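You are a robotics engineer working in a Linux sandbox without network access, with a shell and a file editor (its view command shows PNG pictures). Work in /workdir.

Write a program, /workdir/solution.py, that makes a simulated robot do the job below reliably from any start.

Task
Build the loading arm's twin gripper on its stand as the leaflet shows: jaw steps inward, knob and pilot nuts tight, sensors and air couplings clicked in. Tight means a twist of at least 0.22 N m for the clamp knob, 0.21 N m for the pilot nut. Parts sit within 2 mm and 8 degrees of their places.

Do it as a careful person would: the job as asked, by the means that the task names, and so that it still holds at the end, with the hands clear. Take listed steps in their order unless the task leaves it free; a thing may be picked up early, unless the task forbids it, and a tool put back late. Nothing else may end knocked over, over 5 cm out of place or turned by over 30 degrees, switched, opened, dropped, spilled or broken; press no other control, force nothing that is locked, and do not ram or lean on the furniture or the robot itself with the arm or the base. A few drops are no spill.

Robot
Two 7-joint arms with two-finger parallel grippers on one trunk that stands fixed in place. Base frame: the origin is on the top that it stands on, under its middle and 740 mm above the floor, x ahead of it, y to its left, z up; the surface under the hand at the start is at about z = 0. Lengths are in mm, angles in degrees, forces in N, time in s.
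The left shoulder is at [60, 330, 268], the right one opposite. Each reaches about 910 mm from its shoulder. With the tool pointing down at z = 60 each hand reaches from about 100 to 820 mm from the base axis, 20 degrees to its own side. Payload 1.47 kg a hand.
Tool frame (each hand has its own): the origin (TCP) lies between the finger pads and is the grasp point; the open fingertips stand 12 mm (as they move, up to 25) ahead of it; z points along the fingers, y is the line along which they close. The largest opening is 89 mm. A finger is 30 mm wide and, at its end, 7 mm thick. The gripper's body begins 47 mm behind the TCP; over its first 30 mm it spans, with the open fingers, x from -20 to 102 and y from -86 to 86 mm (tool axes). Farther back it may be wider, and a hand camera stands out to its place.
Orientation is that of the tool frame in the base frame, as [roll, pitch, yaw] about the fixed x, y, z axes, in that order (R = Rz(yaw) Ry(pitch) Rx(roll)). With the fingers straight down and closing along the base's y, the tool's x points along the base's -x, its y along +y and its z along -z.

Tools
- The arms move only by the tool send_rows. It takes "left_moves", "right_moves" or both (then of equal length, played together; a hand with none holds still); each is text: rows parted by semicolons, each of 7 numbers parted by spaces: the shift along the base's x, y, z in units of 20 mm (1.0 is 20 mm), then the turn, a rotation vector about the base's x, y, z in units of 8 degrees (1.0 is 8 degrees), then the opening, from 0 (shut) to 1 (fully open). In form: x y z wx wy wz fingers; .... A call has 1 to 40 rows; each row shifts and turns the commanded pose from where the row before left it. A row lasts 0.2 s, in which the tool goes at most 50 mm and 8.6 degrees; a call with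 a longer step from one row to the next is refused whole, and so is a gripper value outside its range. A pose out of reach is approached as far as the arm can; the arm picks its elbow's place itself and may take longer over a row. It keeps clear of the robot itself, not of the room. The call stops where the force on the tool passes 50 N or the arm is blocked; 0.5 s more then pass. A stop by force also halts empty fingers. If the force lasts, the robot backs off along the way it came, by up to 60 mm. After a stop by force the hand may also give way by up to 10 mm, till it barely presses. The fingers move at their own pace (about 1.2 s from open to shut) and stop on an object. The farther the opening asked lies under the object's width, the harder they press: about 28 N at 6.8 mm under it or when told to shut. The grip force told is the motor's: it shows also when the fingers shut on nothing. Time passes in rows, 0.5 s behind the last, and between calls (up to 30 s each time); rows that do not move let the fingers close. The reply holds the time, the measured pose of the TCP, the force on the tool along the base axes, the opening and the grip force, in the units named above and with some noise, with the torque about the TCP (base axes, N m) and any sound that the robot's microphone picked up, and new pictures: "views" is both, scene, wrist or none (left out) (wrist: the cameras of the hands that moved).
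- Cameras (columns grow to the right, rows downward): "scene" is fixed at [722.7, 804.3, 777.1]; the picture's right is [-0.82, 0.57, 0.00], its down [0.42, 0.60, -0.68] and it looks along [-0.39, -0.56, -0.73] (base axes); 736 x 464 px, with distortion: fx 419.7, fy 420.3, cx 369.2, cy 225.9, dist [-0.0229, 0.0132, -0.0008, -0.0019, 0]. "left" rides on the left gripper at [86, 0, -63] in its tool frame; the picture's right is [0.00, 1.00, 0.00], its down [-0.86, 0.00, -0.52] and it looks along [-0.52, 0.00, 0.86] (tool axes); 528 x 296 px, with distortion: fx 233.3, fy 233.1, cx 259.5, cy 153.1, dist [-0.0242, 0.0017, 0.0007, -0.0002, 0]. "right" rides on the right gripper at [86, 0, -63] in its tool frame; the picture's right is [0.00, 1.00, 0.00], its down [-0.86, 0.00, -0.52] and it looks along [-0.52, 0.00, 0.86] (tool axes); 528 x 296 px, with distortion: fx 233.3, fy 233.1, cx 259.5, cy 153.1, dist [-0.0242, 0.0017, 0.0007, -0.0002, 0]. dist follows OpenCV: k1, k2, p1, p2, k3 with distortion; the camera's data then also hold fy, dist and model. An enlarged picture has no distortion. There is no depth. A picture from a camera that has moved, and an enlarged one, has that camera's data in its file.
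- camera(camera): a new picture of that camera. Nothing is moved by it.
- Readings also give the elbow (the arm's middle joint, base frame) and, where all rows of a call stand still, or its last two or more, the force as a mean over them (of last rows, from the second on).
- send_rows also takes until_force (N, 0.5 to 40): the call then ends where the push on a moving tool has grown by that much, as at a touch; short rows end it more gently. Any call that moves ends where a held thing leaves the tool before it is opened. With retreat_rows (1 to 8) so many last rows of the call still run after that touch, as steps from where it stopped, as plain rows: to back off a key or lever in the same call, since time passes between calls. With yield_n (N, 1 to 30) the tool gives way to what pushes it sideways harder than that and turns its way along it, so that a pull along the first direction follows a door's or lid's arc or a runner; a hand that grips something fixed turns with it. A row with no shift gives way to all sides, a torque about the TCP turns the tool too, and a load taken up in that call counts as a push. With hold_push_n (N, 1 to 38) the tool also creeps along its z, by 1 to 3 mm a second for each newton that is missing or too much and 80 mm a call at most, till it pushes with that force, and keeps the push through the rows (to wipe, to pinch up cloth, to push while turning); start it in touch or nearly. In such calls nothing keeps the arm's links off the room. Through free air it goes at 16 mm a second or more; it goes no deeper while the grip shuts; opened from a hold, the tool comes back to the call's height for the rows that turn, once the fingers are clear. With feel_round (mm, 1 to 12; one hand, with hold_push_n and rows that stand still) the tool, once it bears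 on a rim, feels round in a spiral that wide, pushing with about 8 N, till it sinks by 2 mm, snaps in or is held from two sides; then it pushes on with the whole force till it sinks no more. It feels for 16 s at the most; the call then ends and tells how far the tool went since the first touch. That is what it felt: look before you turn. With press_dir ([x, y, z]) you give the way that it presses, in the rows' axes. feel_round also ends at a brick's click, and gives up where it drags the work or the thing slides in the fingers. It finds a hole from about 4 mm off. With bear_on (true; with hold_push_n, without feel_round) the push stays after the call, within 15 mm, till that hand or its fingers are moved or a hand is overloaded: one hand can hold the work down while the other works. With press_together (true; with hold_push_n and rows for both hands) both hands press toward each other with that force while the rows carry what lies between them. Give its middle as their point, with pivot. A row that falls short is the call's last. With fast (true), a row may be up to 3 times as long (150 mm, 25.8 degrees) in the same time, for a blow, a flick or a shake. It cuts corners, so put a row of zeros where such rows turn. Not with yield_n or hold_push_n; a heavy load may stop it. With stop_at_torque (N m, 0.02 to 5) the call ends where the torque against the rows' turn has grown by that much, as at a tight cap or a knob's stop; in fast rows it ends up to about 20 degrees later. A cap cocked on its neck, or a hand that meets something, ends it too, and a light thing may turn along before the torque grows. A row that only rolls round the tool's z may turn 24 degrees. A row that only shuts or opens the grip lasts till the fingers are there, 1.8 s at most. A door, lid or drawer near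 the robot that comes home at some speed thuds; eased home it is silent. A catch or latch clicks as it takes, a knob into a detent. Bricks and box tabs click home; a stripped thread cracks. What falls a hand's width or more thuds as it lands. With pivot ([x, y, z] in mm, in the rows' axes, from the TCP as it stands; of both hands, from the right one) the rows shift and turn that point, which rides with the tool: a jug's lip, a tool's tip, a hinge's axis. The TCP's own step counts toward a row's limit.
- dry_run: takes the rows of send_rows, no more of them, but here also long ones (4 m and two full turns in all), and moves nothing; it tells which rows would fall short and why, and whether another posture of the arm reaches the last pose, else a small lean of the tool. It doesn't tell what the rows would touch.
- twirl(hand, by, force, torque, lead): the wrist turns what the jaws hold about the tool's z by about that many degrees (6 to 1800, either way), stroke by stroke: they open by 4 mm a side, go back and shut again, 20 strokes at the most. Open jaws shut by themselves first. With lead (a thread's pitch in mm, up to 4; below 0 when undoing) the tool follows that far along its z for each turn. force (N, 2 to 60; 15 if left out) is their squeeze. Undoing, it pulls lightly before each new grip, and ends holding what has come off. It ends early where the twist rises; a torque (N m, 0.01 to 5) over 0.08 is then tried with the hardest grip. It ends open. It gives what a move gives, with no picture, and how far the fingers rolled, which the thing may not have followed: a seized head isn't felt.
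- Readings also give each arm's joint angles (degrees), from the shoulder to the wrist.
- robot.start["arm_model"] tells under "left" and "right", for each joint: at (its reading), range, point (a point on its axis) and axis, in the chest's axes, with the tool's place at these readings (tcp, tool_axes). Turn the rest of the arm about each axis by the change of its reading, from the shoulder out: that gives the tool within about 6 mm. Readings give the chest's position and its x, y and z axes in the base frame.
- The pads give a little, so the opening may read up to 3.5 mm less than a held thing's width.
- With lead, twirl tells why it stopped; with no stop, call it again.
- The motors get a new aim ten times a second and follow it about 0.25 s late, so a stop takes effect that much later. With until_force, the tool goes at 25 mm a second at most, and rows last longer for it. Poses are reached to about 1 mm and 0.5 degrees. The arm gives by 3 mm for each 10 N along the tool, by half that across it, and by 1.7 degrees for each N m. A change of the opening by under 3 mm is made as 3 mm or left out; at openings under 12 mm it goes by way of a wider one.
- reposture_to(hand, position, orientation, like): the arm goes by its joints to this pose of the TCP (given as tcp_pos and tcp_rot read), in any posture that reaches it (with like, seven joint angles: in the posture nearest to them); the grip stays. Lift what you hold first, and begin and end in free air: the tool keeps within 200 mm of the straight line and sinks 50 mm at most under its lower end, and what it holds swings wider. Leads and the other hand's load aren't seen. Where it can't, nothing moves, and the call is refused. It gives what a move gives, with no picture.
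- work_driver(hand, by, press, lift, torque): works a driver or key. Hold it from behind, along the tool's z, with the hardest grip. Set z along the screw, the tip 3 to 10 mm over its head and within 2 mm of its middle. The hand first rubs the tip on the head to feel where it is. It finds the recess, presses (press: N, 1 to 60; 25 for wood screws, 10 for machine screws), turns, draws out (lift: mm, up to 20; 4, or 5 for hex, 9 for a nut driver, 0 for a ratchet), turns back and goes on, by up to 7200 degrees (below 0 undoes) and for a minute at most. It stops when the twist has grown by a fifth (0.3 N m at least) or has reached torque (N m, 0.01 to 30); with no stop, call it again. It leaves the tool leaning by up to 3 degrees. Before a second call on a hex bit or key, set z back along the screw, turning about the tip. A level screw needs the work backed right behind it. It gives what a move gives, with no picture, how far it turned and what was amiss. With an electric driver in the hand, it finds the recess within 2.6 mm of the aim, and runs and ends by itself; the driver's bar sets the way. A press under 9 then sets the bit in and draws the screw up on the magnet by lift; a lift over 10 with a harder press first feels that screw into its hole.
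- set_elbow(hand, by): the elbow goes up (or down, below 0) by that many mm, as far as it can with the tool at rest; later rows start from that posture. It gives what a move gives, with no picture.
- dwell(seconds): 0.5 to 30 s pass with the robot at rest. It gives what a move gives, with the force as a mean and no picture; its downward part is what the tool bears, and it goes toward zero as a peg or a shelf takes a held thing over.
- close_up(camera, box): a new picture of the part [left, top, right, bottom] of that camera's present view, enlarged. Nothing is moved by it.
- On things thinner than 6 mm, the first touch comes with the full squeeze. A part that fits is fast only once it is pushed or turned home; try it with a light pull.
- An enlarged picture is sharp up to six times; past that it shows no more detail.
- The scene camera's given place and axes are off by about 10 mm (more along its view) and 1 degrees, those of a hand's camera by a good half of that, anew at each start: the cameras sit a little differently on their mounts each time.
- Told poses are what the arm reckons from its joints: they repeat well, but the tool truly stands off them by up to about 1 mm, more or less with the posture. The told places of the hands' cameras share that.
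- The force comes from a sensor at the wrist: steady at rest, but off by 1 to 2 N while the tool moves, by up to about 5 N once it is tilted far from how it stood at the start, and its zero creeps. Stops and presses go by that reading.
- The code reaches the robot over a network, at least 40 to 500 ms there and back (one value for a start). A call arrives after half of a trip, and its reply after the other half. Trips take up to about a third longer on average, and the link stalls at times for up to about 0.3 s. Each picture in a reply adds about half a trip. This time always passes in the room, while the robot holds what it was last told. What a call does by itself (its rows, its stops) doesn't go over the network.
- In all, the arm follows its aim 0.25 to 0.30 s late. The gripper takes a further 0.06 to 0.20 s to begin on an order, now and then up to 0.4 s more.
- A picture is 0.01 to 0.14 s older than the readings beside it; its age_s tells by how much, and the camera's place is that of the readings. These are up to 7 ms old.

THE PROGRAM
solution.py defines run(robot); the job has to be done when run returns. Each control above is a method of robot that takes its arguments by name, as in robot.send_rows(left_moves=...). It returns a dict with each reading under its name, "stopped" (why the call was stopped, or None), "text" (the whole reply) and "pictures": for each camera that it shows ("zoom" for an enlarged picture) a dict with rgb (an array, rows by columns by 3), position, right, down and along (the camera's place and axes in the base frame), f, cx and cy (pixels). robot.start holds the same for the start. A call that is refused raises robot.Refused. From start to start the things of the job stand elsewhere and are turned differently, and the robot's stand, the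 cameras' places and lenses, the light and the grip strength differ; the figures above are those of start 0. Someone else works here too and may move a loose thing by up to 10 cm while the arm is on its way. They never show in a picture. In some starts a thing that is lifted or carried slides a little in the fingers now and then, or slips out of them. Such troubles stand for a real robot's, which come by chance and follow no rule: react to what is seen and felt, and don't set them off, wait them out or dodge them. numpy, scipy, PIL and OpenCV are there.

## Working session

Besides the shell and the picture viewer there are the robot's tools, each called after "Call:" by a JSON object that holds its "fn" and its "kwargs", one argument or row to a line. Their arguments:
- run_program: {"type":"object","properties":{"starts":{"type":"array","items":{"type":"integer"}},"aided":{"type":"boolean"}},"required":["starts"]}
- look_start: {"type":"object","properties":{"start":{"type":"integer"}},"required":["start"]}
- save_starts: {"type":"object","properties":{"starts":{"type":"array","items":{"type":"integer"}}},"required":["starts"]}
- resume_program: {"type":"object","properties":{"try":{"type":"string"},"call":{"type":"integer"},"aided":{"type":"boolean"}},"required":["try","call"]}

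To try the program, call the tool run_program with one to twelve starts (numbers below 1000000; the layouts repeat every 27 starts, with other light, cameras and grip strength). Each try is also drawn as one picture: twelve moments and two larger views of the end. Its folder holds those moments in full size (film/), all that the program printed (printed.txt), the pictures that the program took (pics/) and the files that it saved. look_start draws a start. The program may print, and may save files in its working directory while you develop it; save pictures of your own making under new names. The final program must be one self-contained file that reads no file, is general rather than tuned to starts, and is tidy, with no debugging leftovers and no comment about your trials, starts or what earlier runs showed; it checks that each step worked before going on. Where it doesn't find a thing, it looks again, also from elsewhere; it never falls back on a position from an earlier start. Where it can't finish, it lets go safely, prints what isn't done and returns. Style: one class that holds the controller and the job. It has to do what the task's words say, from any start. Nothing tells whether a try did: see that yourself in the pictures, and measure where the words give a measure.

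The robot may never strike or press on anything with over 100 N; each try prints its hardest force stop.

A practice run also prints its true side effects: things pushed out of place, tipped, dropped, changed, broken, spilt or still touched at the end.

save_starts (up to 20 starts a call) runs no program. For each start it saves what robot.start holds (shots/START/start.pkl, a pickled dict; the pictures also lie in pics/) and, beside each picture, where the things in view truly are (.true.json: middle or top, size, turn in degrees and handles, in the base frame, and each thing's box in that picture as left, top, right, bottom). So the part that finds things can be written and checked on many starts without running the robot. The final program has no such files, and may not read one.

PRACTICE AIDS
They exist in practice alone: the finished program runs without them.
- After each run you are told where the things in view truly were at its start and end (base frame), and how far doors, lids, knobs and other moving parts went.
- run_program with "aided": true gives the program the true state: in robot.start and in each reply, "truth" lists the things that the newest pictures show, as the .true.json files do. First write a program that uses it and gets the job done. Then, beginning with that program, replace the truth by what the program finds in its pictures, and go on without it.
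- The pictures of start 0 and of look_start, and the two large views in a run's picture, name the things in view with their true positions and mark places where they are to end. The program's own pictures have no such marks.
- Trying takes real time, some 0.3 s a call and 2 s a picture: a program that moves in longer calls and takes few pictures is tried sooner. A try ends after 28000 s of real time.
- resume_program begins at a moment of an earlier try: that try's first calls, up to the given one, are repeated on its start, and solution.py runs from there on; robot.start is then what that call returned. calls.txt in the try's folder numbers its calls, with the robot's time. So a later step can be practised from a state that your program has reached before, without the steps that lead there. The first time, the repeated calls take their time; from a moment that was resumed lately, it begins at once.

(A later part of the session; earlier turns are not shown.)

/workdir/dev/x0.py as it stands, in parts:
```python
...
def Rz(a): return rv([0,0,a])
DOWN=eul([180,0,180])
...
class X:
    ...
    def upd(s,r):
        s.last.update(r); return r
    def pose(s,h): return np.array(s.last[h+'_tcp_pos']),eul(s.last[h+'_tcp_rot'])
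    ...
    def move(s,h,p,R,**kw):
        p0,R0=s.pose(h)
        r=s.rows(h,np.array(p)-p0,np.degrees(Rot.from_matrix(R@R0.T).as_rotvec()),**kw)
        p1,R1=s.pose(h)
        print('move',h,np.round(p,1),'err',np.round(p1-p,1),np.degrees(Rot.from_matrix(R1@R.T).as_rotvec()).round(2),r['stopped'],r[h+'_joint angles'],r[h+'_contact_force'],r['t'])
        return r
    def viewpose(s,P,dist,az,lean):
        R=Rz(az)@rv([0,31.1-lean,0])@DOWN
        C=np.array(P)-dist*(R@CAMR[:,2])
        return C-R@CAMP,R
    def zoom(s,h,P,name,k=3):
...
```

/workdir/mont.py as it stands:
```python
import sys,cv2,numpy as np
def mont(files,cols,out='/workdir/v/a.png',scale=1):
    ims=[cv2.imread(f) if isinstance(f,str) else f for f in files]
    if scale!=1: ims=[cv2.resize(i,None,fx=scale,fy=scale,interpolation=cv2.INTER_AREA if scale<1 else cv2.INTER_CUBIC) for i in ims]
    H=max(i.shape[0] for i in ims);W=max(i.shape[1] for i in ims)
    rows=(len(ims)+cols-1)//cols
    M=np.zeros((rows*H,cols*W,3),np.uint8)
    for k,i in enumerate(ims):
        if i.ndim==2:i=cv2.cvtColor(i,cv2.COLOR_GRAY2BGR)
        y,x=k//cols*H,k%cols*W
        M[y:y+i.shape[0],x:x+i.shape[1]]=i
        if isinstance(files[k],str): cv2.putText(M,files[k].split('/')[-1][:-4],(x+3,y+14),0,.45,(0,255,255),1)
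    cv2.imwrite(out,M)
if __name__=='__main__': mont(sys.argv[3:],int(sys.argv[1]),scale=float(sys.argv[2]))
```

View /workdir/v/a.png

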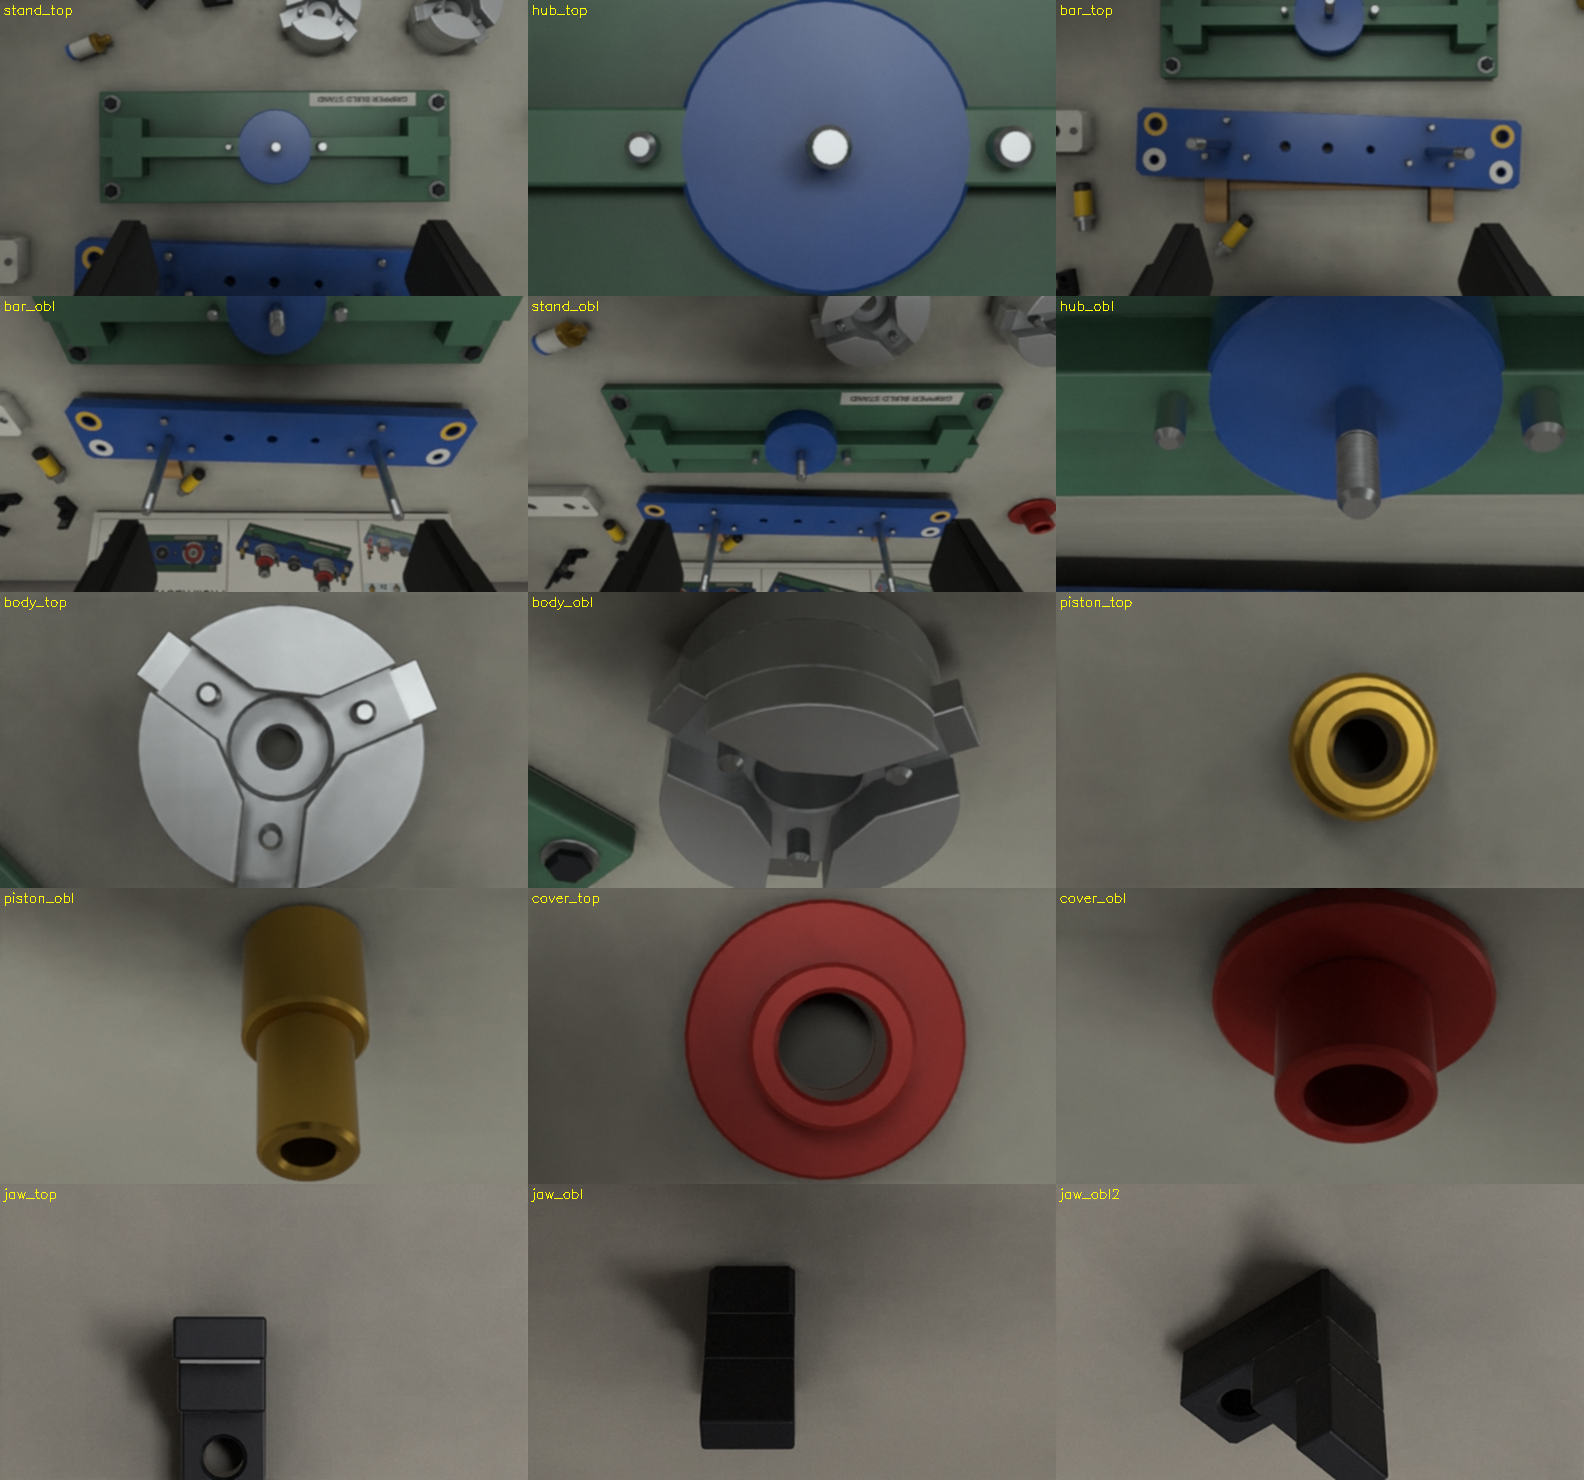

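View /workdir/runs/003_start0/film.png

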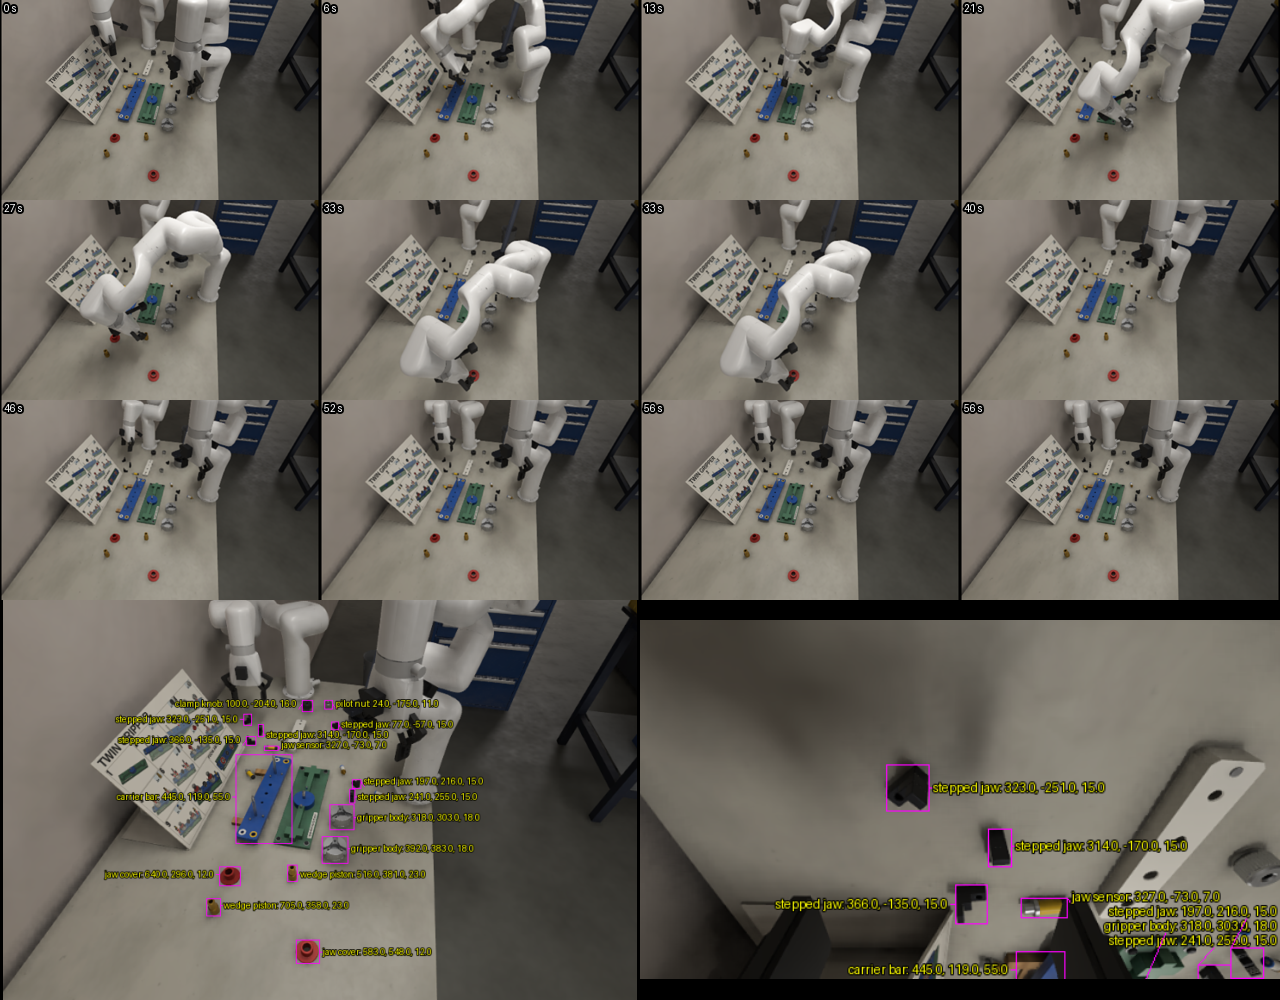

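```bash
cd /workdir; cat > ortho.py <<'E'
import json,pickle,numpy as np,cv2
from mont import mont
def proj(p,P):
    d=P-p['position'];x=d@p['right'];y=d@p['down'];z=d@p['along']
    x=x/z;y=y/z
    if 'dist' in p:
        k1,k2,p1,p2,k3=p['dist'];r=x*x+y*y;g=1+k1*r+k2*r*r+k3*r**3
        x,y=x*g+2*p1*x*y+p2*(r+2*x*x),y*g+p1*(r+2*y*y)+2*p2*x*y
    return np.stack([p['cx']+p['f']*x,p['cy']+p.get('fy',p['f'])*y],-1)
if __name__=='__main__':
  T=[]
  for s in range(20):
    d=pickle.load(open(f'shots/{s}/start.pkl','rb'));p=d['pictures']['scene']
    t=json.load(open(f'shots/{s}/pics/000_scene.true.json'))['things']
    c=np.array(t[0]['centre'],float);c[2]=0;a=np.radians(t[0]['yaw'])
    u=np.array([np.cos(a),np.sin(a),0]);v=np.array([-u[1],u[0],0])
    if v[0]<0:u,v=-u,-v
    sc=2.5
    U,V=np.meshgrid(np.arange(-800,800,sc),np.arange(450,-550,-sc))
    P=c+U[...,None]*u+V[...,None]*v
    m=proj(p,P).astype(np.float32)
    im=cv2.remap(p['rgb'][:,:,::-1],m[...,0],m[...,1],cv2.INTER_LINEAR)
    q=lambda X:(int(((X-c)@u+800)/sc),int((450-(X-c)@v)/sc))
    for y in(330,-330): cv2.circle(im,q(np.array([60,y,0])),26,(0,255,0),1)
    cv2.putText(im,str(s),(5,20),0,.7,(0,255,255),2)
    T.append(im)
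    print(s,[[int((np.array(x['centre'])-c)@u),int((np.array(x['centre'])-c)@v)] for x in t[1:]])
  mont(T[:12],3,'v/a.png');mont(T[12:],3,'v/b.png')
E
python3 ortho.py
```

```text
0 [[-141, -229], [-353, 2], [-263, 3], [56, -238], [231, 131], [341, 187], [-32, -221], [-230, -143], [-393, -219], [389, -122], [115, -240], [292, 122], [472, 0], [508, -72], [217, 59]]
1 [[-101, -289], [-377, -94], [-444, 18], [451, 142], [314, -178], [437, 77], [-241, -36], [-270, -163], [-217, -261], [254, 173], [90, -246], [208, 85], [323, 2], [29, -272], [249, 37]]
2 [[-373, 35], [-144, -270], [-231, -86], [32, -244], [13, -307], [-224, -290], [82, -68], [-261, 11], [-43, -229], [245, 54], [117, -258], [327, -200], [376, 0], [176, -200], [321, 89]]
3 [[-51, -327], [-251, 24], [-318, -16], [152, 72], [338, 71], [194, -94], [-191, -248], [-223, -151], [-403, 26], [-3, -58], [177, -335], [271, 251], [468, 8], [52, -270], [199, -233]]
4 [[-197, -230], [-310, -313], [-186, -85], [67, -130], [159, -378], [338, 119], [-21, -317], [-112, -280], [-249, 73], [-66, -124], [415, -176], [220, -45], [313, 51], [331, -42], [213, -348]]
5 [[-193, -117], [-347, -41], [-260, 43], [330, -88], [83, -268], [208, -43], [-79, -281], [-334, -159], [-289, 154], [-36, -53], [67, -315], [475, -132], [130, -70], [152, -306], [1, -280]]
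6 [[-304, -177], [-345, -111], [393, 158], [333, 157], [196, -128], [-188, -201], [-188, -97], [-304, 161], [130, -64], [-12, -53], [280, -72], [230, 38], [54, 64], [-106, -49], [280, -185]]
7 [[-161, -249], [-345, -248], [-268, 4], [224, 145], [83, -381], [202, -82], [79, -221], [-304, -92], [-422, 9], [275, -160], [196, 59], [145, -312], [308, 165], [370, -159], [350, 69]]
8 [[-240, -321], [-240, -182], [-334, 0], [-56, -162], [537, 2], [266, 43], [-208, -99], [-171, 79], [-31, -326], [587, -45], [354, -215], [86, 96], [306, -135], [17, 122], [364, -37]]
9 [[-243, -156], [-311, -335], [-374, 153], [234, 207], [191, -15], [195, -69], [85, -280], [-231, -23], [-314, -57], [178, -303], [123, -72], [179, -201], [274, -104], [276, -162], [169, -246]]
10 [[-326, 140], [-38, -293], [-378, -231], [41, -60], [47, -232], [296, -292], [-289, -67], [-392, -30], [-398, -128], [257, -113], [189, -55], [359, -156], [230, -1], [215, 67], [406, -82]]
11 [[-287, -100], [-304, -340], [-364, 143], [222, -120], [190, -374], [-441, -45], [-90, -326], [-234, -266], [12, -335], [215, -77], [311, 38], [127, -66], [263, 67], [136, -255], [60, -306]]
12 [[-417, 9], [-83, -316], [-402, -88], [218, -7], [91, -66], [-303, 4], [-135, -222], [-264, -90], [-66, -227], [64, -348], [78, -235], [272, 173], [29, -231], [150, -68], [208, -205]]
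13 [[-45, -258], [-246, -270], [-318, -251], [294, 138], [149, -289], [328, -185], [-391, -140], [-238, -218], [-251, -8], [295, -108], [231, 22], [388, -73], [248, -181], [203, -67], [61, -262]]
14 [[-98, -248], [-250, 93], [-374, -51], [218, 34], [57, -347], [415, 43], [-289, -275], [-183, 62], [-251, -113], [-112, -77], [-12, -336], [154, 70], [331, 77], [-38, 62], [255, -144]]
15 [[-294, -265], [-277, -131], [-293, 44], [350, -109], [231, -176], [298, 42], [-140, -260], [-352, 2], [-205, -89], [119, -364], [175, -203], [205, -90], [276, 96], [127, -282], [-57, 65]]
16 [[-241, -301], [-313, 54], [-237, -128], [308, 120], [372, 81], [248, -330], [-402, -45], [-322, -82], [-357, -141], [-52, -60], [414, 38], [224, -88], [536, -50], [181, -224], [345, 21]]
17 [[-388, -330], [-283, -350], [-298, -65], [-7, -59], [277, -161], [255, 61], [-119, -283], [-298, -121], [-391, 11], [113, -238], [137, -57], [412, 10], [341, -108], [79, -67], [318, -225]]
18 [[-263, 79], [51, -299], [-169, -350], [111, -193], [205, 29], [226, 81], [-305, -259], [-5, -188], [-316, -125], [279, 106], [121, 143], [456, -93], [189, -265], [325, 138], [288, -126]]
19 [[-178, -210], [-280, 70], [82, -63], [-16, -63], [301, 7], [4, -284], [-426, -197], [-207, -59], [-159, 68], [-18, -210], [277, 149], [254, -318], [275, 82], [163, -238], [246, -107]]
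```

View /workdir/v/a.png

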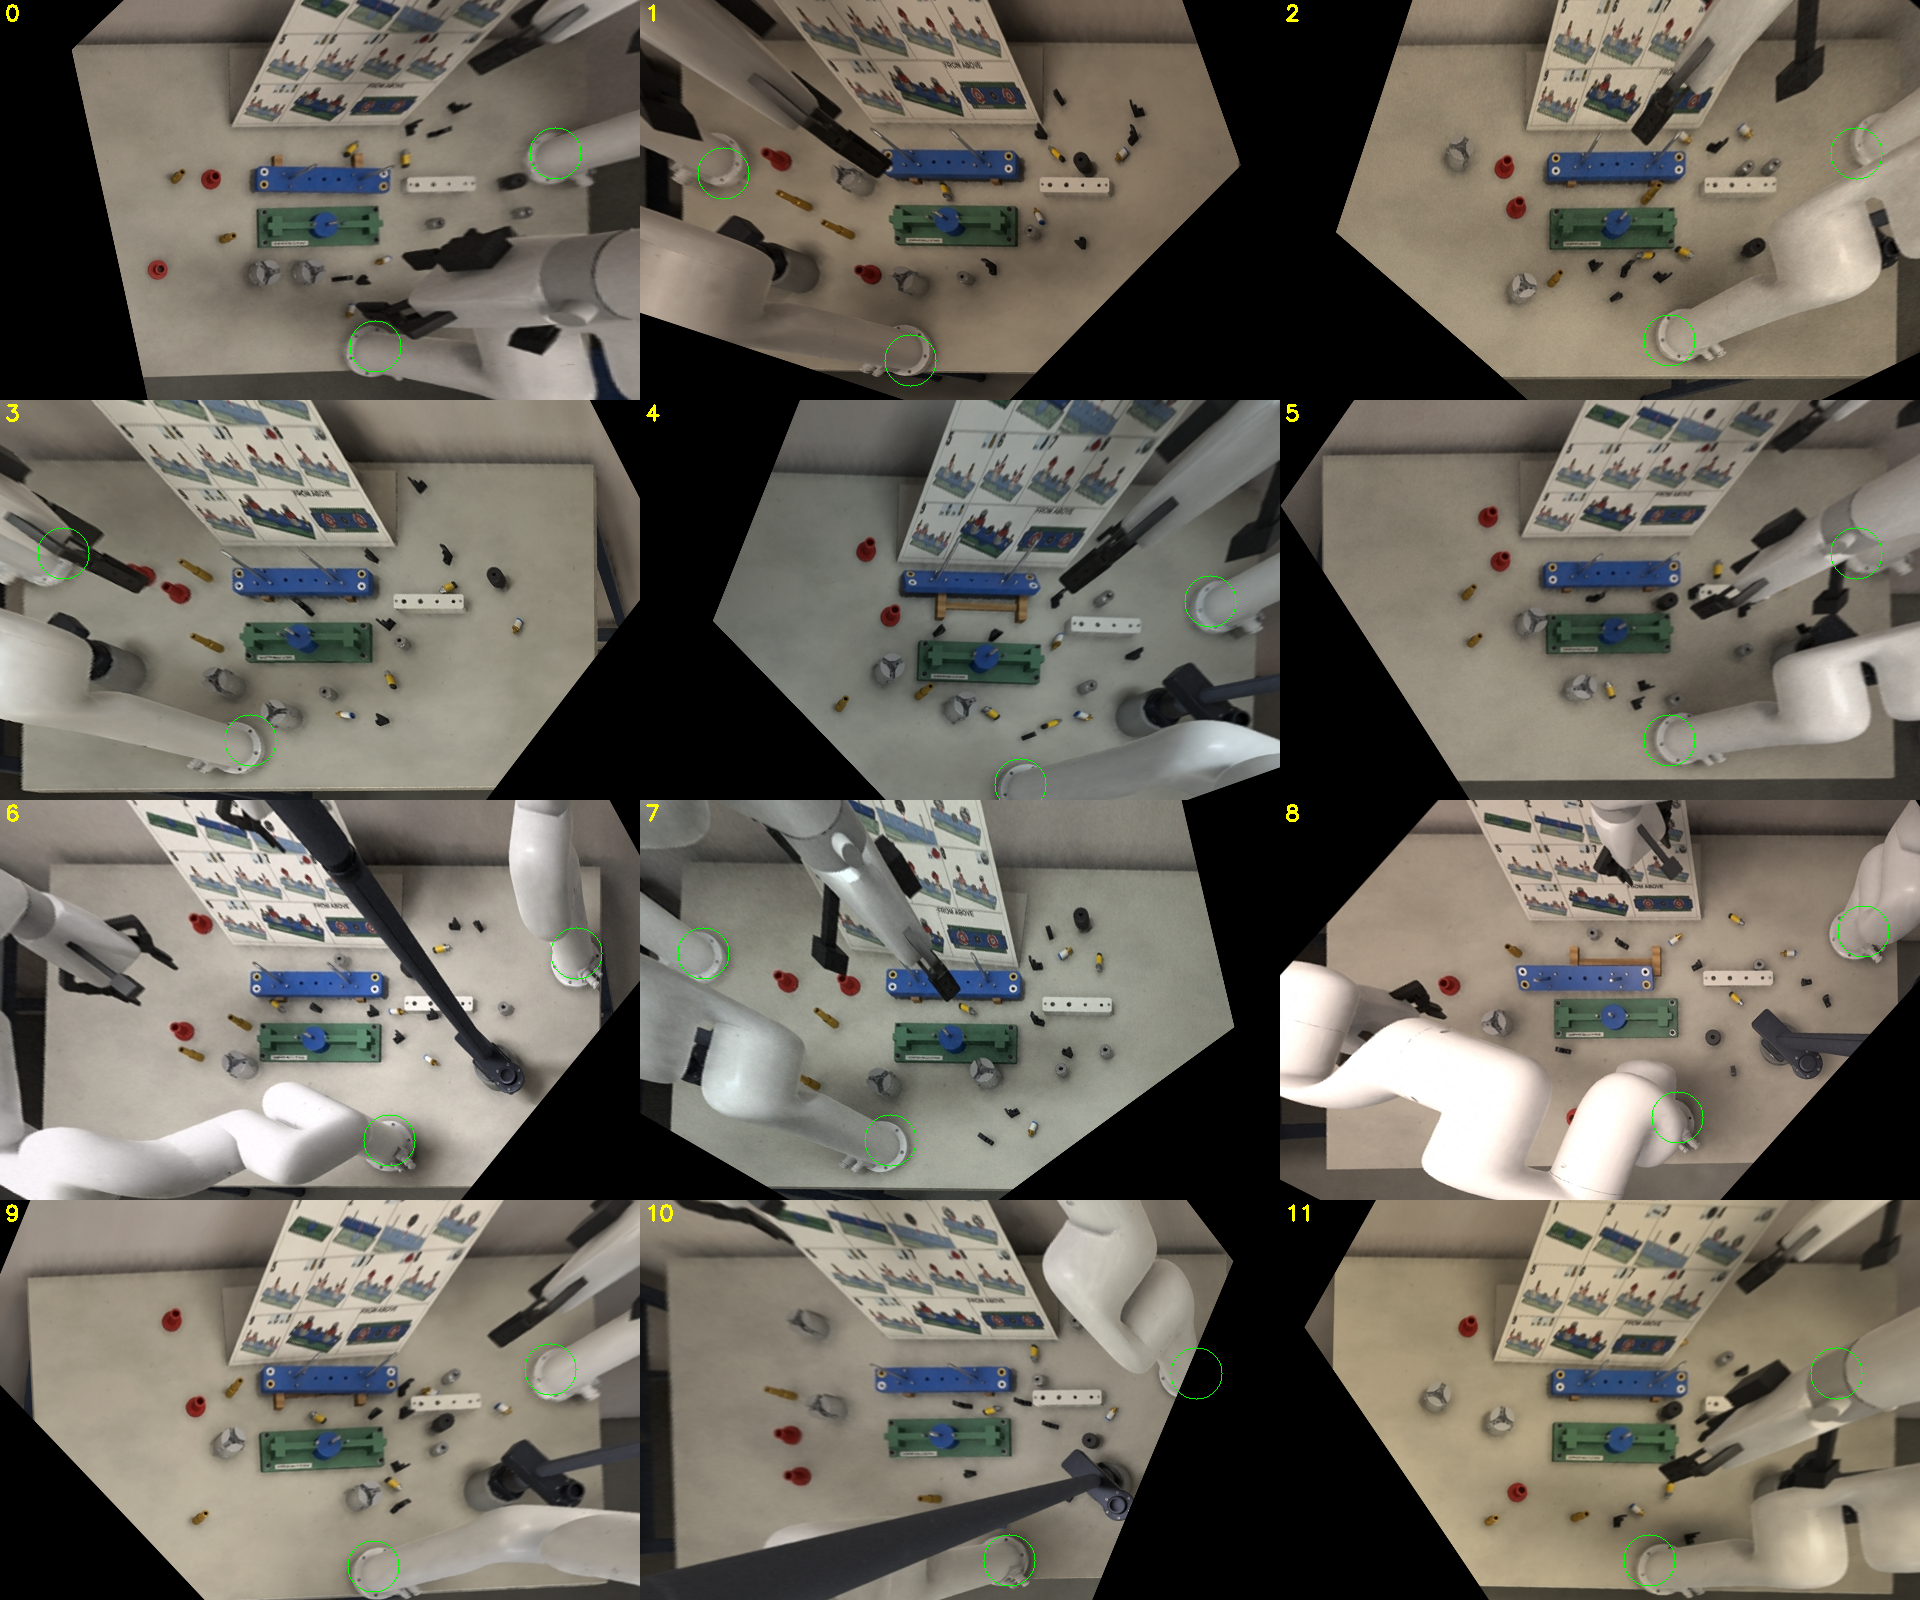

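```bash
cd /workdir; cat > kin0.py <<'E'
import pickle,numpy as np
from scipy.spatial.transform import Rotation as Rot
np.set_printoptions(precision=2,suppress=True,linewidth=150)
for s in (0,1,5):
  d=pickle.load(open(f'shots/{s}/start.pkl','rb'))
  for h in('left','right'):
    m=d['arm_model'][h]
    P=np.array(m['point']);A=np.array(m['axis']);t=np.array(m['tcp']);T=np.array(m['tool_axes'])
    for i in range(7):
        R=Rot.from_rotvec(A[i]/np.linalg.norm(A[i])*np.radians(-m['at'][i])).as_matrix()
        o=P[i].copy()
        P[i:]=(P[i:]-o)@R.T+o;A[i:]=A[i:]@R.T;t=R@(t-o)+o;T=T@R.T
    print(s,h,m['range'][1],m['range'][3]);print(np.hstack([P,A]).round(1).tolist(),t,T.round(2).tolist())
E
python3 kin0.py
```

```text
0 left [-116.0, 118.0] [-3.0, 181.0]
[[60.0, 330.0, 0.0, 0.0, 0.0, -1.0], [60.0, 330.0, 0.0, 0.0, 1.0, 0.0], [60.0, 330.0, 293.0, -0.0, -0.0, -1.0], [112.5, 330.0, 293.1, 0.0, 1.0, -0.0], [35.0, 330.0, 635.6, 0.0, -0.0, -1.0], [35.0, 330.0, 635.6, 0.0, 1.0, -0.0], [-41.0, 330.0, 732.6, -0.0, -0.0, -1.0]] [-41.05 330.04 882.4 ] [[-1.0, 0.0, 0.0], [-0.0, -1.0, 0.0], [0.0, 0.0, 1.0]]
0 right [-116.0, 118.0] [-3.0, 181.0]
[[60.0, -330.0, 0.0, 0.0, 0.0, 1.0], [60.0, -330.0, 0.0, 0.0, 1.0, -0.0], [59.9, -330.0, 293.0, 0.0, 0.0, 1.0], [112.5, -330.0, 293.0, -0.0, 1.0, -0.0], [35.0, -330.0, 635.5, 0.0, -0.0, 1.0], [35.0, -330.0, 635.5, -0.0, 1.0, 0.0], [-41.0, -330.0, 732.5, 0.0, 0.0, 1.0]] [ -40.97 -330.12  882.3 ] [[-1.0, -0.0, 0.0], [0.0, -1.0, 0.0], [0.0, 0.0, 1.0]]
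1 left [-116.0, 118.0] [-3.0, 181.0]
[[60.0, 330.0, 0.0, 0.0, 0.0, -1.0], [60.0, 330.0, 0.0, 0.0, 1.0, 0.0], [60.0, 330.0, 293.0, 0.0, 0.0, -1.0], [112.5, 330.0, 293.1, 0.0, 1.0, -0.0], [35.1, 330.0, 635.6, -0.0, -0.0, -1.0], [35.1, 330.0, 635.6, -0.0, 1.0, -0.0], [-40.9, 330.0, 732.6, 0.0, -0.0, -1.0]] [-40.87 330.07 882.36] [[-1.0, -0.0, -0.0], [0.0, -1.0, 0.0], [-0.0, 0.0, 1.0]]
1 right [-116.0, 118.0] [-3.0, 181.0]
[[60.0, -330.0, 0.0, 0.0, 0.0, 1.0], [60.0, -330.0, 0.0, -0.0, 1.0, 0.0], [60.0, -330.0, 293.0, -0.0, 0.0, 1.0], [112.6, -330.0, 293.0, -0.0, 1.0, -0.0], [35.0, -330.0, 635.5, -0.0, 0.0, 1.0], [35.0, -330.0, 635.5, 0.0, 1.0, 0.0], [-41.0, -330.0, 732.5, -0.0, -0.0, 1.0]] [ -40.95 -330.03  882.3 ] [[-1.0, 0.0, -0.0], [-0.0, -1.0, -0.0], [-0.0, -0.0, 1.0]]
5 left [-116.0, 118.0] [-3.0, 181.0]
[[60.0, 330.0, 0.0, 0.0, 0.0, -1.0], [60.0, 330.0, 0.0, 0.0, 1.0, 0.0], [60.0, 330.0, 293.0, 0.0, 0.0, -1.0], [112.5, 330.0, 293.1, 0.0, 1.0, 0.0], [35.1, 330.0, 635.7, 0.0, 0.0, -1.0], [35.1, 330.0, 635.7, 0.0, 1.0, 0.0], [-40.9, 330.1, 732.7, 0.0, -0.0, -1.0]] [-40.82 330.05 882.49] [[-1.0, -0.0, -0.0], [0.0, -1.0, 0.0], [-0.0, 0.0, 1.0]]
5 right [-116.0, 118.0] [-3.0, 181.0]
[[60.0, -330.0, 0.0, 0.0, 0.0, 1.0], [60.0, -330.0, 0.0, -0.0, 1.0, 0.0], [60.0, -330.0, 293.0, -0.0, 0.0, 1.0], [112.5, -329.9, 293.0, -0.0, 1.0, -0.0], [34.9, -329.9, 635.5, -0.0, 0.0, 1.0], [34.9, -329.9, 635.5, -0.0, 1.0, -0.0], [-41.1, -329.9, 732.5, 0.0, 0.0, 1.0]] [ -41.03 -329.91  882.33] [[-1.0, -0.0, 0.0], [0.0, -1.0, 0.0], [0.0, 0.0, 1.0]]
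```

```bash
cd /workdir; cat >> dev/x0.py <<'E'
SH={'left':np.array([60,330,268.]),'right':np.array([60,-330,268.])}
def ik(h,p,R):
    z=R[:,2];S=SH[h];e=np.array([*(p-S)[:2],0.]);e-=z*(e@z);e/=np.linalg.norm(e)
    A,B=np.hypot(52.5,293),np.hypot(77.5,342.5)
    for _ in range(12):
        d=p-247*z-76*e-S;r=np.hypot(*d[:2]);L=np.linalg.norm(d)
        if L>A+B-2 or L<136:return None
        az=np.arctan2(d[1],d[0]);o=np.array([np.cos(az),np.sin(az),0])
        t=np.arctan2(r,d[2]);t1=t-np.arccos((A*A+L*L-B*B)/(2*A*L));t2=t+np.arccos((B*B+L*L-A*A)/(2*B*L))
        j2=t1-np.arctan2(52.5,293);tf=t2+np.arctan2(77.5,342.5)
        f=np.sin(tf)*o+[0,0,np.cos(tf)]
        e2=f-(f@z)*z;e2/=np.linalg.norm(e2);e=e+e2;e/=np.linalg.norm(e)
    n=np.cross(f,z);n/=np.linalg.norm(n);y=np.array([-o[1],o[0],0])
    j5=np.arctan2(np.cross(y,n)@f,y@n);j7=np.arctan2(np.cross(e,R[:,0])@z,e@R[:,0])
    sg=1 if h=='right' else -1
    return np.degrees([sg*az,j2,0,tf-j2,sg*j5,np.arccos(f@z),sg*j7])
def go(x,h,p,R):
    q=ik(h,np.array(p,float),R)
    r=x.upd(x.r.reposture_to(hand=h,position=list(map(float,p)),orientation=list(Rot.from_matrix(R).as_euler('xyz',degrees=True)),like=list(q)))
    print('rep',h,np.round(p),q.round(),r[h+'_joint angles'],r['stopped'],r['t'],np.round(x.pose(h)[0]-p,1))
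E
cat dev/x0.py > solution.py; cat >> solution.py <<'E'
def run(robot):
    x=X(robot)
    def see(h,name,P,dist,az,lean,k):
        p,R=x.viewpose(P,dist,az,lean)
        q=ik(h,p,R)
        if q is None or abs(q[6])>160: print('SKIP',name,q); return
        if abs(q[6]-x.last[h+'_joint angles'][6])>150:
            go(x,h,p+[0,0,100],R)
        x.move(h,p,R,tail=2);print('   ',name,q.round())
        return x.zoom(h,P,name,k)
    go(x,'right',[330,-330,330],Rz(180)@DOWN)
    go(x,'left',[330,250,330],Rz(150)@DOWN)
    c=np.array([367,197,20.]);u=np.array([.707,.707,0]);v=np.array([.707,-.707,0])
    for i,(az,lean) in enumerate([(135,0),(135,40),(90,30),(45,35),(20,35),(180,30),(225,35),(260,35)]):
        see('left','st%d'%i,c,270,az,lean,1.35)
    for i,(az,lean) in enumerate([(225,40),(135,0),(135,45),(45,40)]):
        see('left','hub%d'%i,c+[0,0,15],200,az,lean,3.3)
    b=np.array([445,119,30.])
    see('left','barA0',b+120*u,200,135,0,3.3)
    see('left','barA1',b+110*u+[0,0,20],220,100,40,3)
    see('left','barB0',b-120*u,200,135,0,3.3)
    see('left','barB1',b-110*u+[0,0,20],220,170,40,3)
    see('left','barC0',b,200,135,0,3.3)
    see('left','sens0',[435,30,8],170,135,0,5)
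    see('left','coup0',[220,130,8],220,135,0,3)
    see('left','rack0',[245,-70,8],220,135,0,2)
    see('left','rack1',[245,-70,8],220,135,45,2)
    see('left','sens1',[327,-73,8],170,135,0,6)
    see('left','sens2',[327,-73,8],170,180,45,6)
    see('left','jaw0',[366,-135,15],170,135,0,6)
    see('left','jaw1',[366,-135,15],170,55,55,6)
    see('left','jaw2',[366,-135,15],170,100,45,6)
    see('left','jaw3',[366,-135,15],170,145,45,6)
    see('left','knob0',[100,-204,20],200,95,0,6)
    see('left','knob1',[100,-204,16],200,95,35,6)
    see('left','nut0',[24,-175,15],200,90,0,6)
    see('left','nut1',[24,-175,11],200,90,35,6)
    see('left','nut2',[170,10,11],200,100,0,3)
    x.move('left',[300,100,400],Rz(135)@DOWN)
    x.upd(robot.camera(camera='left'))
E
```

```text
(no output)
```

Call:
{"fn": "run_program", "kwargs": {
  "starts": [0]
}}

```text
start 0: the program ran to its end; ended at 113 s after 63 calls; force stops 0; side effects: none; picture: runs/004_start0/film.png
truly, at the start (base frame, mm): carrier bar middle [445.0, 119.0, 55.0], turned 43.0 degrees; gripper body middle [392.0, 383.0, 18.0], turned 23.0 degrees; wedge piston middle [705.0, 358.0, 23.0], turned -174.0 degrees; jaw cover middle [640.0, 296.0, 12.0], turned 132.0 degrees; stepped jaw middle [241.0, 255.0, 15.0], turned -127.0 degrees; stepped jaw middle [366.0, -135.0, 15.0], turned -35.0 degrees; stepped jaw middle [323.0, -251.0, 15.0], turned -180.0 degrees; gripper body middle [318.0, 303.0, 18.0], turned -87.0 degrees; wedge piston middle [516.0, 381.0, 23.0], turned 125.0 degrees; jaw cover middle [583.0, 548.0, 12.0], turned 61.0 degrees; stepped jaw middle [77.0, -57.0, 15.0], turned 92.0 degrees; stepped jaw middle [197.0, 216.0, 15.0], turned 92.0 degrees; stepped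 jaw middle [314.0, -170.0, 15.0], turned -127.0 degrees; clamp knob middle [100.0, -204.0, 16.0], turned 79.0 degrees; pilot nut middle [24.0, -175.0, 11.0], turned -10.0 degrees; jaw sensor middle [327.0, -73.0, 7.0], turned -145.0 degrees
truly, at the end (base frame, mm): carrier bar middle [453.0, 108.0, 55.0], turned 50.0 degrees; gripper body middle [392.0, 383.0, 18.0], turned 23.0 degrees; wedge piston middle [705.0, 358.0, 23.0], turned -174.0 degrees; jaw cover middle [640.0, 296.0, 12.0], turned 132.0 degrees; stepped jaw middle [241.0, 255.0, 15.0], turned -127.0 degrees; stepped jaw middle [366.0, -135.0, 15.0], turned -35.0 degrees; stepped jaw middle [323.0, -251.0, 15.0], turned -180.0 degrees; gripper body middle [318.0, 303.0, 18.0], turned -87.0 degrees; wedge piston middle [516.0, 381.0, 23.0], turned 125.0 degrees; jaw cover middle [583.0, 548.0, 12.0], turned 61.0 degrees; stepped jaw middle [77.0, -57.0, 15.0], turned 92.0 degrees; stepped jaw middle [197.0, 216.0, 15.0], turned 92.0 degrees; stepped jaw middle [314.0, -170.0, 15.0], turned -127.0 degrees; clamp knob middle [100.0, -204.0, 16.0], turned 79.0 degrees; pilot nut middle [24.0, -175.0, 11.0], turned -10.0 degrees; jaw sensor middle [327.0, -73.0, 7.0], turned -145.0 degrees
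 45.4] None 73.5 [0.2 0.1 0.8]
move left [216.  -41.  129.6] err [-0.6  0.5 -0.7] [ 0.26  0.02 -0.2 ] None [47.1, -15.2, 17.8, 160.1, -48.5, 7.8, 67.0] [-0.1, -1.0, -0.3] 75.4
    rack0 [ 64. -14.   0. 159. -59.  11.  75.]
move left [ 285.3 -110.3  123. ] err [ 1.1 -0.3 -0.2] [-0.42 -0.01 -0.03] None [61.5, 21.3, -0.5, 105.2, 4.6, 66.6, 13.7] [0.1, 0.7, -0.4] 78.9
    rack1 [ 61.  21.   0. 105.   4.  67.  14.]
move left [298.  -44.   79.6] err [-0.7  0.4 -0.1] [0.21 0.21 0.3 ] None [128.9, 13.6, -75.9, 155.3, -36.8, -11.5, 50.4] [0.1, -0.8, -0.5] 82.9
    sens1 [  49.    4.    0.  148. -151.    4.  120.]
move left [348.7 -73.   87.6] err [-0.2 -0.6 -0.3] [-0.19 -0.1  -0.15] None [79.1, 25.1, -31.8, 111.2, 27.3, 59.7, 32.0] [0.3, 0.4, -0.5] 86.7
    sens2 [ 50.  22.   0. 112.  13.  56.  42.]
move left [ 337.  -106.    86.6] err [ 0.2 -0.7 -0.4] [0.26 0.02 0.1 ] None [96.6, 16.2, -36.7, 142.7, 0.1, -5.4, 18.5] [0.1, -1.0, -0.1] 90.4
    jaw0 [ 51.  13.   0. 136. -93.   3.  86.]
move left [ 345.8 -163.8   89.7] err [-0.3 -0.3  0.9] [-0.03  0.13  0.14] None [78.4, 38.5, -14.3, 87.2, -12.1, 68.3, -53.0] [-0.1, 0.9, -0.5] 95.0
    jaw1 [ 67.  38.   0.  87. -21.  70. -48.]
move left [ 369.8 -156.3   94.6] err [-24.4  -7.6  -4.1] [  9.84  -2.07 -44.76] None [78.4, 38.5, -14.3, 87.2, -12.1, 68.3, -53.0] [-0.2, 1.0, -0.4] 97.0
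    jaw2 [ 59.  39.   0.  82.  -5.  72. -18.]
move left [ 383.7 -147.4   94.6] err [-38.3 -16.5  -4.1] [ 10.69   2.   -89.63] None [78.4, 38.5, -14.3, 87.2, -12.1, 68.3, -53.0] [-0.1, 0.8, -0.3] 98.9
    jaw3 [54. 39.  0. 82.  5. 72. 17.]
move left [  96.4 -163.2  121.6] err [23.3  0.2 -3.1] [ 4.87 -1.33 -3.33] None [87.3, 4.0, -3.4, 144.1, 7.2, 5.6, -11.8] [-0.3, -1.0, -0.1] 102.5
    knob0 [ 98.   8.   0. 135. -46.   9. -10.]
move left [ 102.2 -228.6  122.8] err [17.4 65.5 -4.3] [-29.97  -3.31  -3.75] None [87.3, 4.1, -3.4, 144.1, 7.3, 5.6, -11.9] [0.2, -0.9, -0.1] 104.4
    knob1 [86. 26.  0. 99.  0. 59.  1.]
move left [  24.  -134.   116.6] err [ 95.5 -29.1   1.9] [ 4.91 -1.55  1.66] None [87.3, 4.1, -3.4, 144.1, 7.3, 5.6, -11.9] [0.3, -0.9, 0.0] 106.4
    nut0 [ 84.   5.   0. 135.  20.   9.  41.]
move left [  24.  -199.7  117.8] err [95.5 36.6  0.7] [-30.08  -2.     1.13] None [87.3, 4.1, -3.4, 144.1, 7.3, 5.6, -11.9] [0.3, -1.0, -0.1] 108.3
    nut1 [ 94.  21.   0. 107.   0.  55.   4.]
SKIP nut2 None
move left [300 100 400] err [-0.2  0.2  0.5] [-0.42  0.14  0.1 ] None [68.2, -28.1, -17.2, 113.6, -7.7, 93.1, 7.5] [-0.3, -0.1, 0.2] 112.1
```

```bash
cd /workdir; head -48 runs/004_start0/printed.txt | cut -c1-190; cd runs/004_start0; python3 ../../mont.py 3 1 st[1-7].png hub?.png bar*.png sens?.png coup0.png rack?.png jaw[01].png knob0.png
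```

```text
rep right [ 330 -330  330] [  0. -41.   0. 135.  -0.  86.   0.] [-0.2, -40.8, 0.1, 134.8, 0.1, 86.2, -0.1] None 3.7 [ 0.1 -0.4  0.4]
rep left [330 250 330] [ 17. -39.   0. 134.   0.  85. -13.] [15.7, -38.9, 0.5, 133.8, 0.3, 85.0, -13.7] None 8.0 [-0.3  0.5 -0.1]
move left [338.  226.  191.6] err [-0.3 -0.7 -0.4] [ 0.2   0.08 -0.35] None [22.9, -58.8, -14.1, 176.2, 7.0, 35.4, -37.5] [0.1, -1.2, 0.0] 10.4
    st0 [ 12. -58.   0. 175.  27.  38. -50.]
move left [422.8 141.2 177.8] err [ 1.2 -0.1 -0.1] [-0.   -0.14  0.08] None [25.8, -1.5, 2.9, 125.9, -2.7, 64.1, -14.9] [-0.2, 0.5, 0.0] 13.5
    st1 [ 29.  -2.   0. 126.  -3.  64. -15.]
move left [367.  146.6 189.1] err [-0.4 -0.1 -0. ] [-0.1 -0.1  0.2] None [30.5, -19.7, -0.2, 143.5, 1.1, 55.5, -60.1] [0.0, 0.1, 0.0] 16.8
    st2 [ 30. -20.   0. 143.   1.  56. -60.]
move left [321.1 151.1 184.1] err [-0.5  0.9  0.3] [ 0.    0.14 -0.29] None [38.7, -28.3, -1.9, 151.1, -5.7, 56.8, -95.2] [-0.1, -0.2, 0.1] 20.2
    st3 [ 37. -28.   0. 151.  -5.  57. -96.]
move left [306.  174.8 184.1] err [ 0.3 -0.5  0. ] [ 0.07 -0.19  0.1 ] None [42.6, -36.1, -7.7, 156.5, -9.4, 57.4, -118.7] [0.0, 0.1, -0.2] 23.0
    st4 [  34.  -36.    0.  157.   -4.   57. -124.]
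move left [417.4 197.  189.1] err [ 0.7 -0.5 -0.9] [-0.   0.1  0.1] None [10.3, -15.0, 9.9, 139.4, 2.7, 54.5, 18.4] [0.0, 0.1, -0.1] 29.1
    st5 [ 21. -15.   0. 140.  -0.  55.  21.]
move left [412.9 242.9 184.1] err [ 0.  -0.6  0.3] [ 0.14 -0.28 -0.09] None [2.4, -16.2, 9.4, 140.6, 6.8, 57.6, 52.6] [0.1, 0.1, 0.0] 32.4
    st6 [ 12. -16.   0. 140.   4.  58.  55.]
move left [378.3 260.9 184.1] err [-0.1 -0.1 -0.9] [-0.23 -0.16 -0.09] None [-2.8, -26.1, 11.9, 149.0, 11.1, 57.0, 81.8] [0.1, -0.1, 0.0] 35.5
    st7 [ 10. -26.   0. 149.   5.  57.  87.]
move left [391.  221.  139.2] err [ 0.1 -0.2  0.5] [0.28 0.14 0.25] None [4.3, -12.6, 9.8, 144.9, 12.0, 53.0, 51.4] [-0.3, -0.1, -0.1] 38.5
    hub0 [ 14. -13.   0. 145.  10.  52.  53.]
SKIP hub1 None
move left [397.3 166.7 135.8] err [ 1.1  0.7 -0.6] [-0.07  0.21 -0.15] None [13.5, -0.4, 14.4, 131.9, -4.4, 62.0, -14.8] [-0.1, 0.7, -0.1] 42.8
    hub2 [ 28.  -1.   0. 132.  -5.  62. -14.]
move left [343.  173.  139.2] err [-0.  -0.5 -0.1] [ 0.14 -0.28  0.18] None [25.5, -22.8, 8.6, 155.6, -8.0, 45.4, -95.8] [0.0, 0.4, 0.0] 47.1
    hub3 [ 34. -23.   0. 155. -12.  46. -93.]
move left [500.9 232.8 131.6] err [ 0.6 -0.1  0.3] [ 0.03 -0.45 -0.29] None [24.3, -4.7, -13.1, 147.2, 57.0, 18.9, -86.1] [0.1, -1.4, -0.4] 51.6
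    barA0 [ 11.  -5.   0. 147.  58.  20. -86.]
move left [530.9 150.7 169.5] err [-0.1  0.8  0.9] [0.18 0.13 0.52] None [27.8, 13.5, -4.3, 109.1, -7.3, 62.8, -52.3] [-0.1, 0.3, 0.0] 55.2
    barA1 [ 24.  13.   0. 109.  -8.  62. -52.]
move left [331.2  63.1 131.6] err [ 0.4 -0.2  0.3] [ 0.3  -0.3  -0.24] None [41.1, -19.7, 9.8, 169.0, 23.2, -0.5, -17.4] [0.2, -1.3, -0.3] 58.9
    barB0 [ 30. -17.   0. 164.  75.   8. -21.]
move left [413.3  33.1 169.5] err [-0.4 -0.4 -0.2] [ 0.16 -0.23 -0.03] None [14.6, 8.6, 24.8, 116.2, 0.6, 63.7, 29.0] [0.0, 0.3, -0.2] 62.4
    barB1 [ 38.   8.   0. 116.   5.  64.  26.]
move left [416.  148.  131.6] err [ 0.1  0.1 -0. ] [-0.1   0.38 -0.01] None [36.6, -15.3, -5.3, 160.6, 52.2, 7.5, -64.1] [0.2, -1.3, -0.3] 65.9
    barC0 [ 32. -15.   0. 160.  56.   8. -67.]
move left [406.   59.   79.6] err [-0.1  0.6 -0. ] [-0.01 -0.13 -0.05] None [55.4, 6.1, -7.2, 142.4, 111.3, -1.2, -108.3] [-0.6, -1.0, -0.3] 68.6
    sens0 [  47.    4.    0.  154. -173.    9. -121.]
SKIP coup0 None
rep left [216. -41. 230.] [ 71. -30.   0. 155. -27.  29.  47.] [68.5, -30.4, 2.3, 155.4, -25.4, 28.8, 45.4] None 73.5 [0.2 0.1 0.8]
move left [216.  -41.  129.6] err [-0.6  0.5 -0.7] [ 0.26  0.02 -0.2 ] None [47.1, -15.2, 17.8, 160.1, -48.5, 7.8, 67.0] [-0.1, -1.0, -0.3] 75.4
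    rack0 [ 64. -14.   0. 159. -59.  11.  75.]
move left [ 285.3 -110.3  123. ] err [ 1.1 -0.3 -0.2] [-0.42 -0.01 -0.03] None [61.5, 21.3, -0.5, 105.2, 4.6, 66.6, 13.7] [0.1, 0.7, -0.4] 78.9
    rack1 [ 61.  21.   0. 105.   4.  67.  14.]
move left [298.  -44.   79.6] err [-0.7  0.4 -0.1] [0.21 0.21 0.3 ] None [128.9, 13.6, -75.9, 155.3, -36.8, -11.5, 50.4] [0.1, -0.8, -0.5] 82.9
    sens1 [  49.    4.    0.  148. -151.    4.  120.]
move left [348.7 -73.   87.6] err [-0.2 -0.6 -0.3] [-0.19 -0.1  -0.15] None [79.1, 25.1, -31.8, 111.2, 27.3, 59.7, 32.0] [0.3, 0.4, -0.5] 86.7
    sens2 [ 50.  22.   0. 112.  13.  56.  42.]
move left [ 337.  -106.    86.6] err [ 0.2 -0.7 -0.4] [0.26 0.02 0.1 ] None [96.6, 16.2, -36.7, 142.7, 0.1, -5.4, 18.5] [0.1, -1.0, -0.1] 90.4[ WARN:0@0.240] global loadsave.cpp:275 findDecoder imread_('coup0.png'): can't open/read file: check file path/integrity
Traceback (most recent call last):
  File "/workdir/runs/004_start0/../../mont.py", line 14, in <module>
    if __name__=='__main__': mont(sys.argv[3:],int(sys.argv[1]),scale=float(sys.argv[2]))
                             ~~~~^^^^^^^^^^^^^^^^^^^^^^^^^^^^^^^^^^^^^^^^^^^^^^^^^^^^^^^^
  File "/workdir/runs/004_start0/../../mont.py", line 5, in mont
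    H=max(i.shape[0] for i in ims);W=max(i.shape[1] for i in ims)
  File "/workdir/runs/004_start0/../../mont.py", line 5, in <genexpr>
    H=max(i.shape[0] for i in ims);W=max(i.shape[1] for i in ims)
          ^^^^^^^
AttributeError: 'NoneType' object has no attribute 'shape'
```

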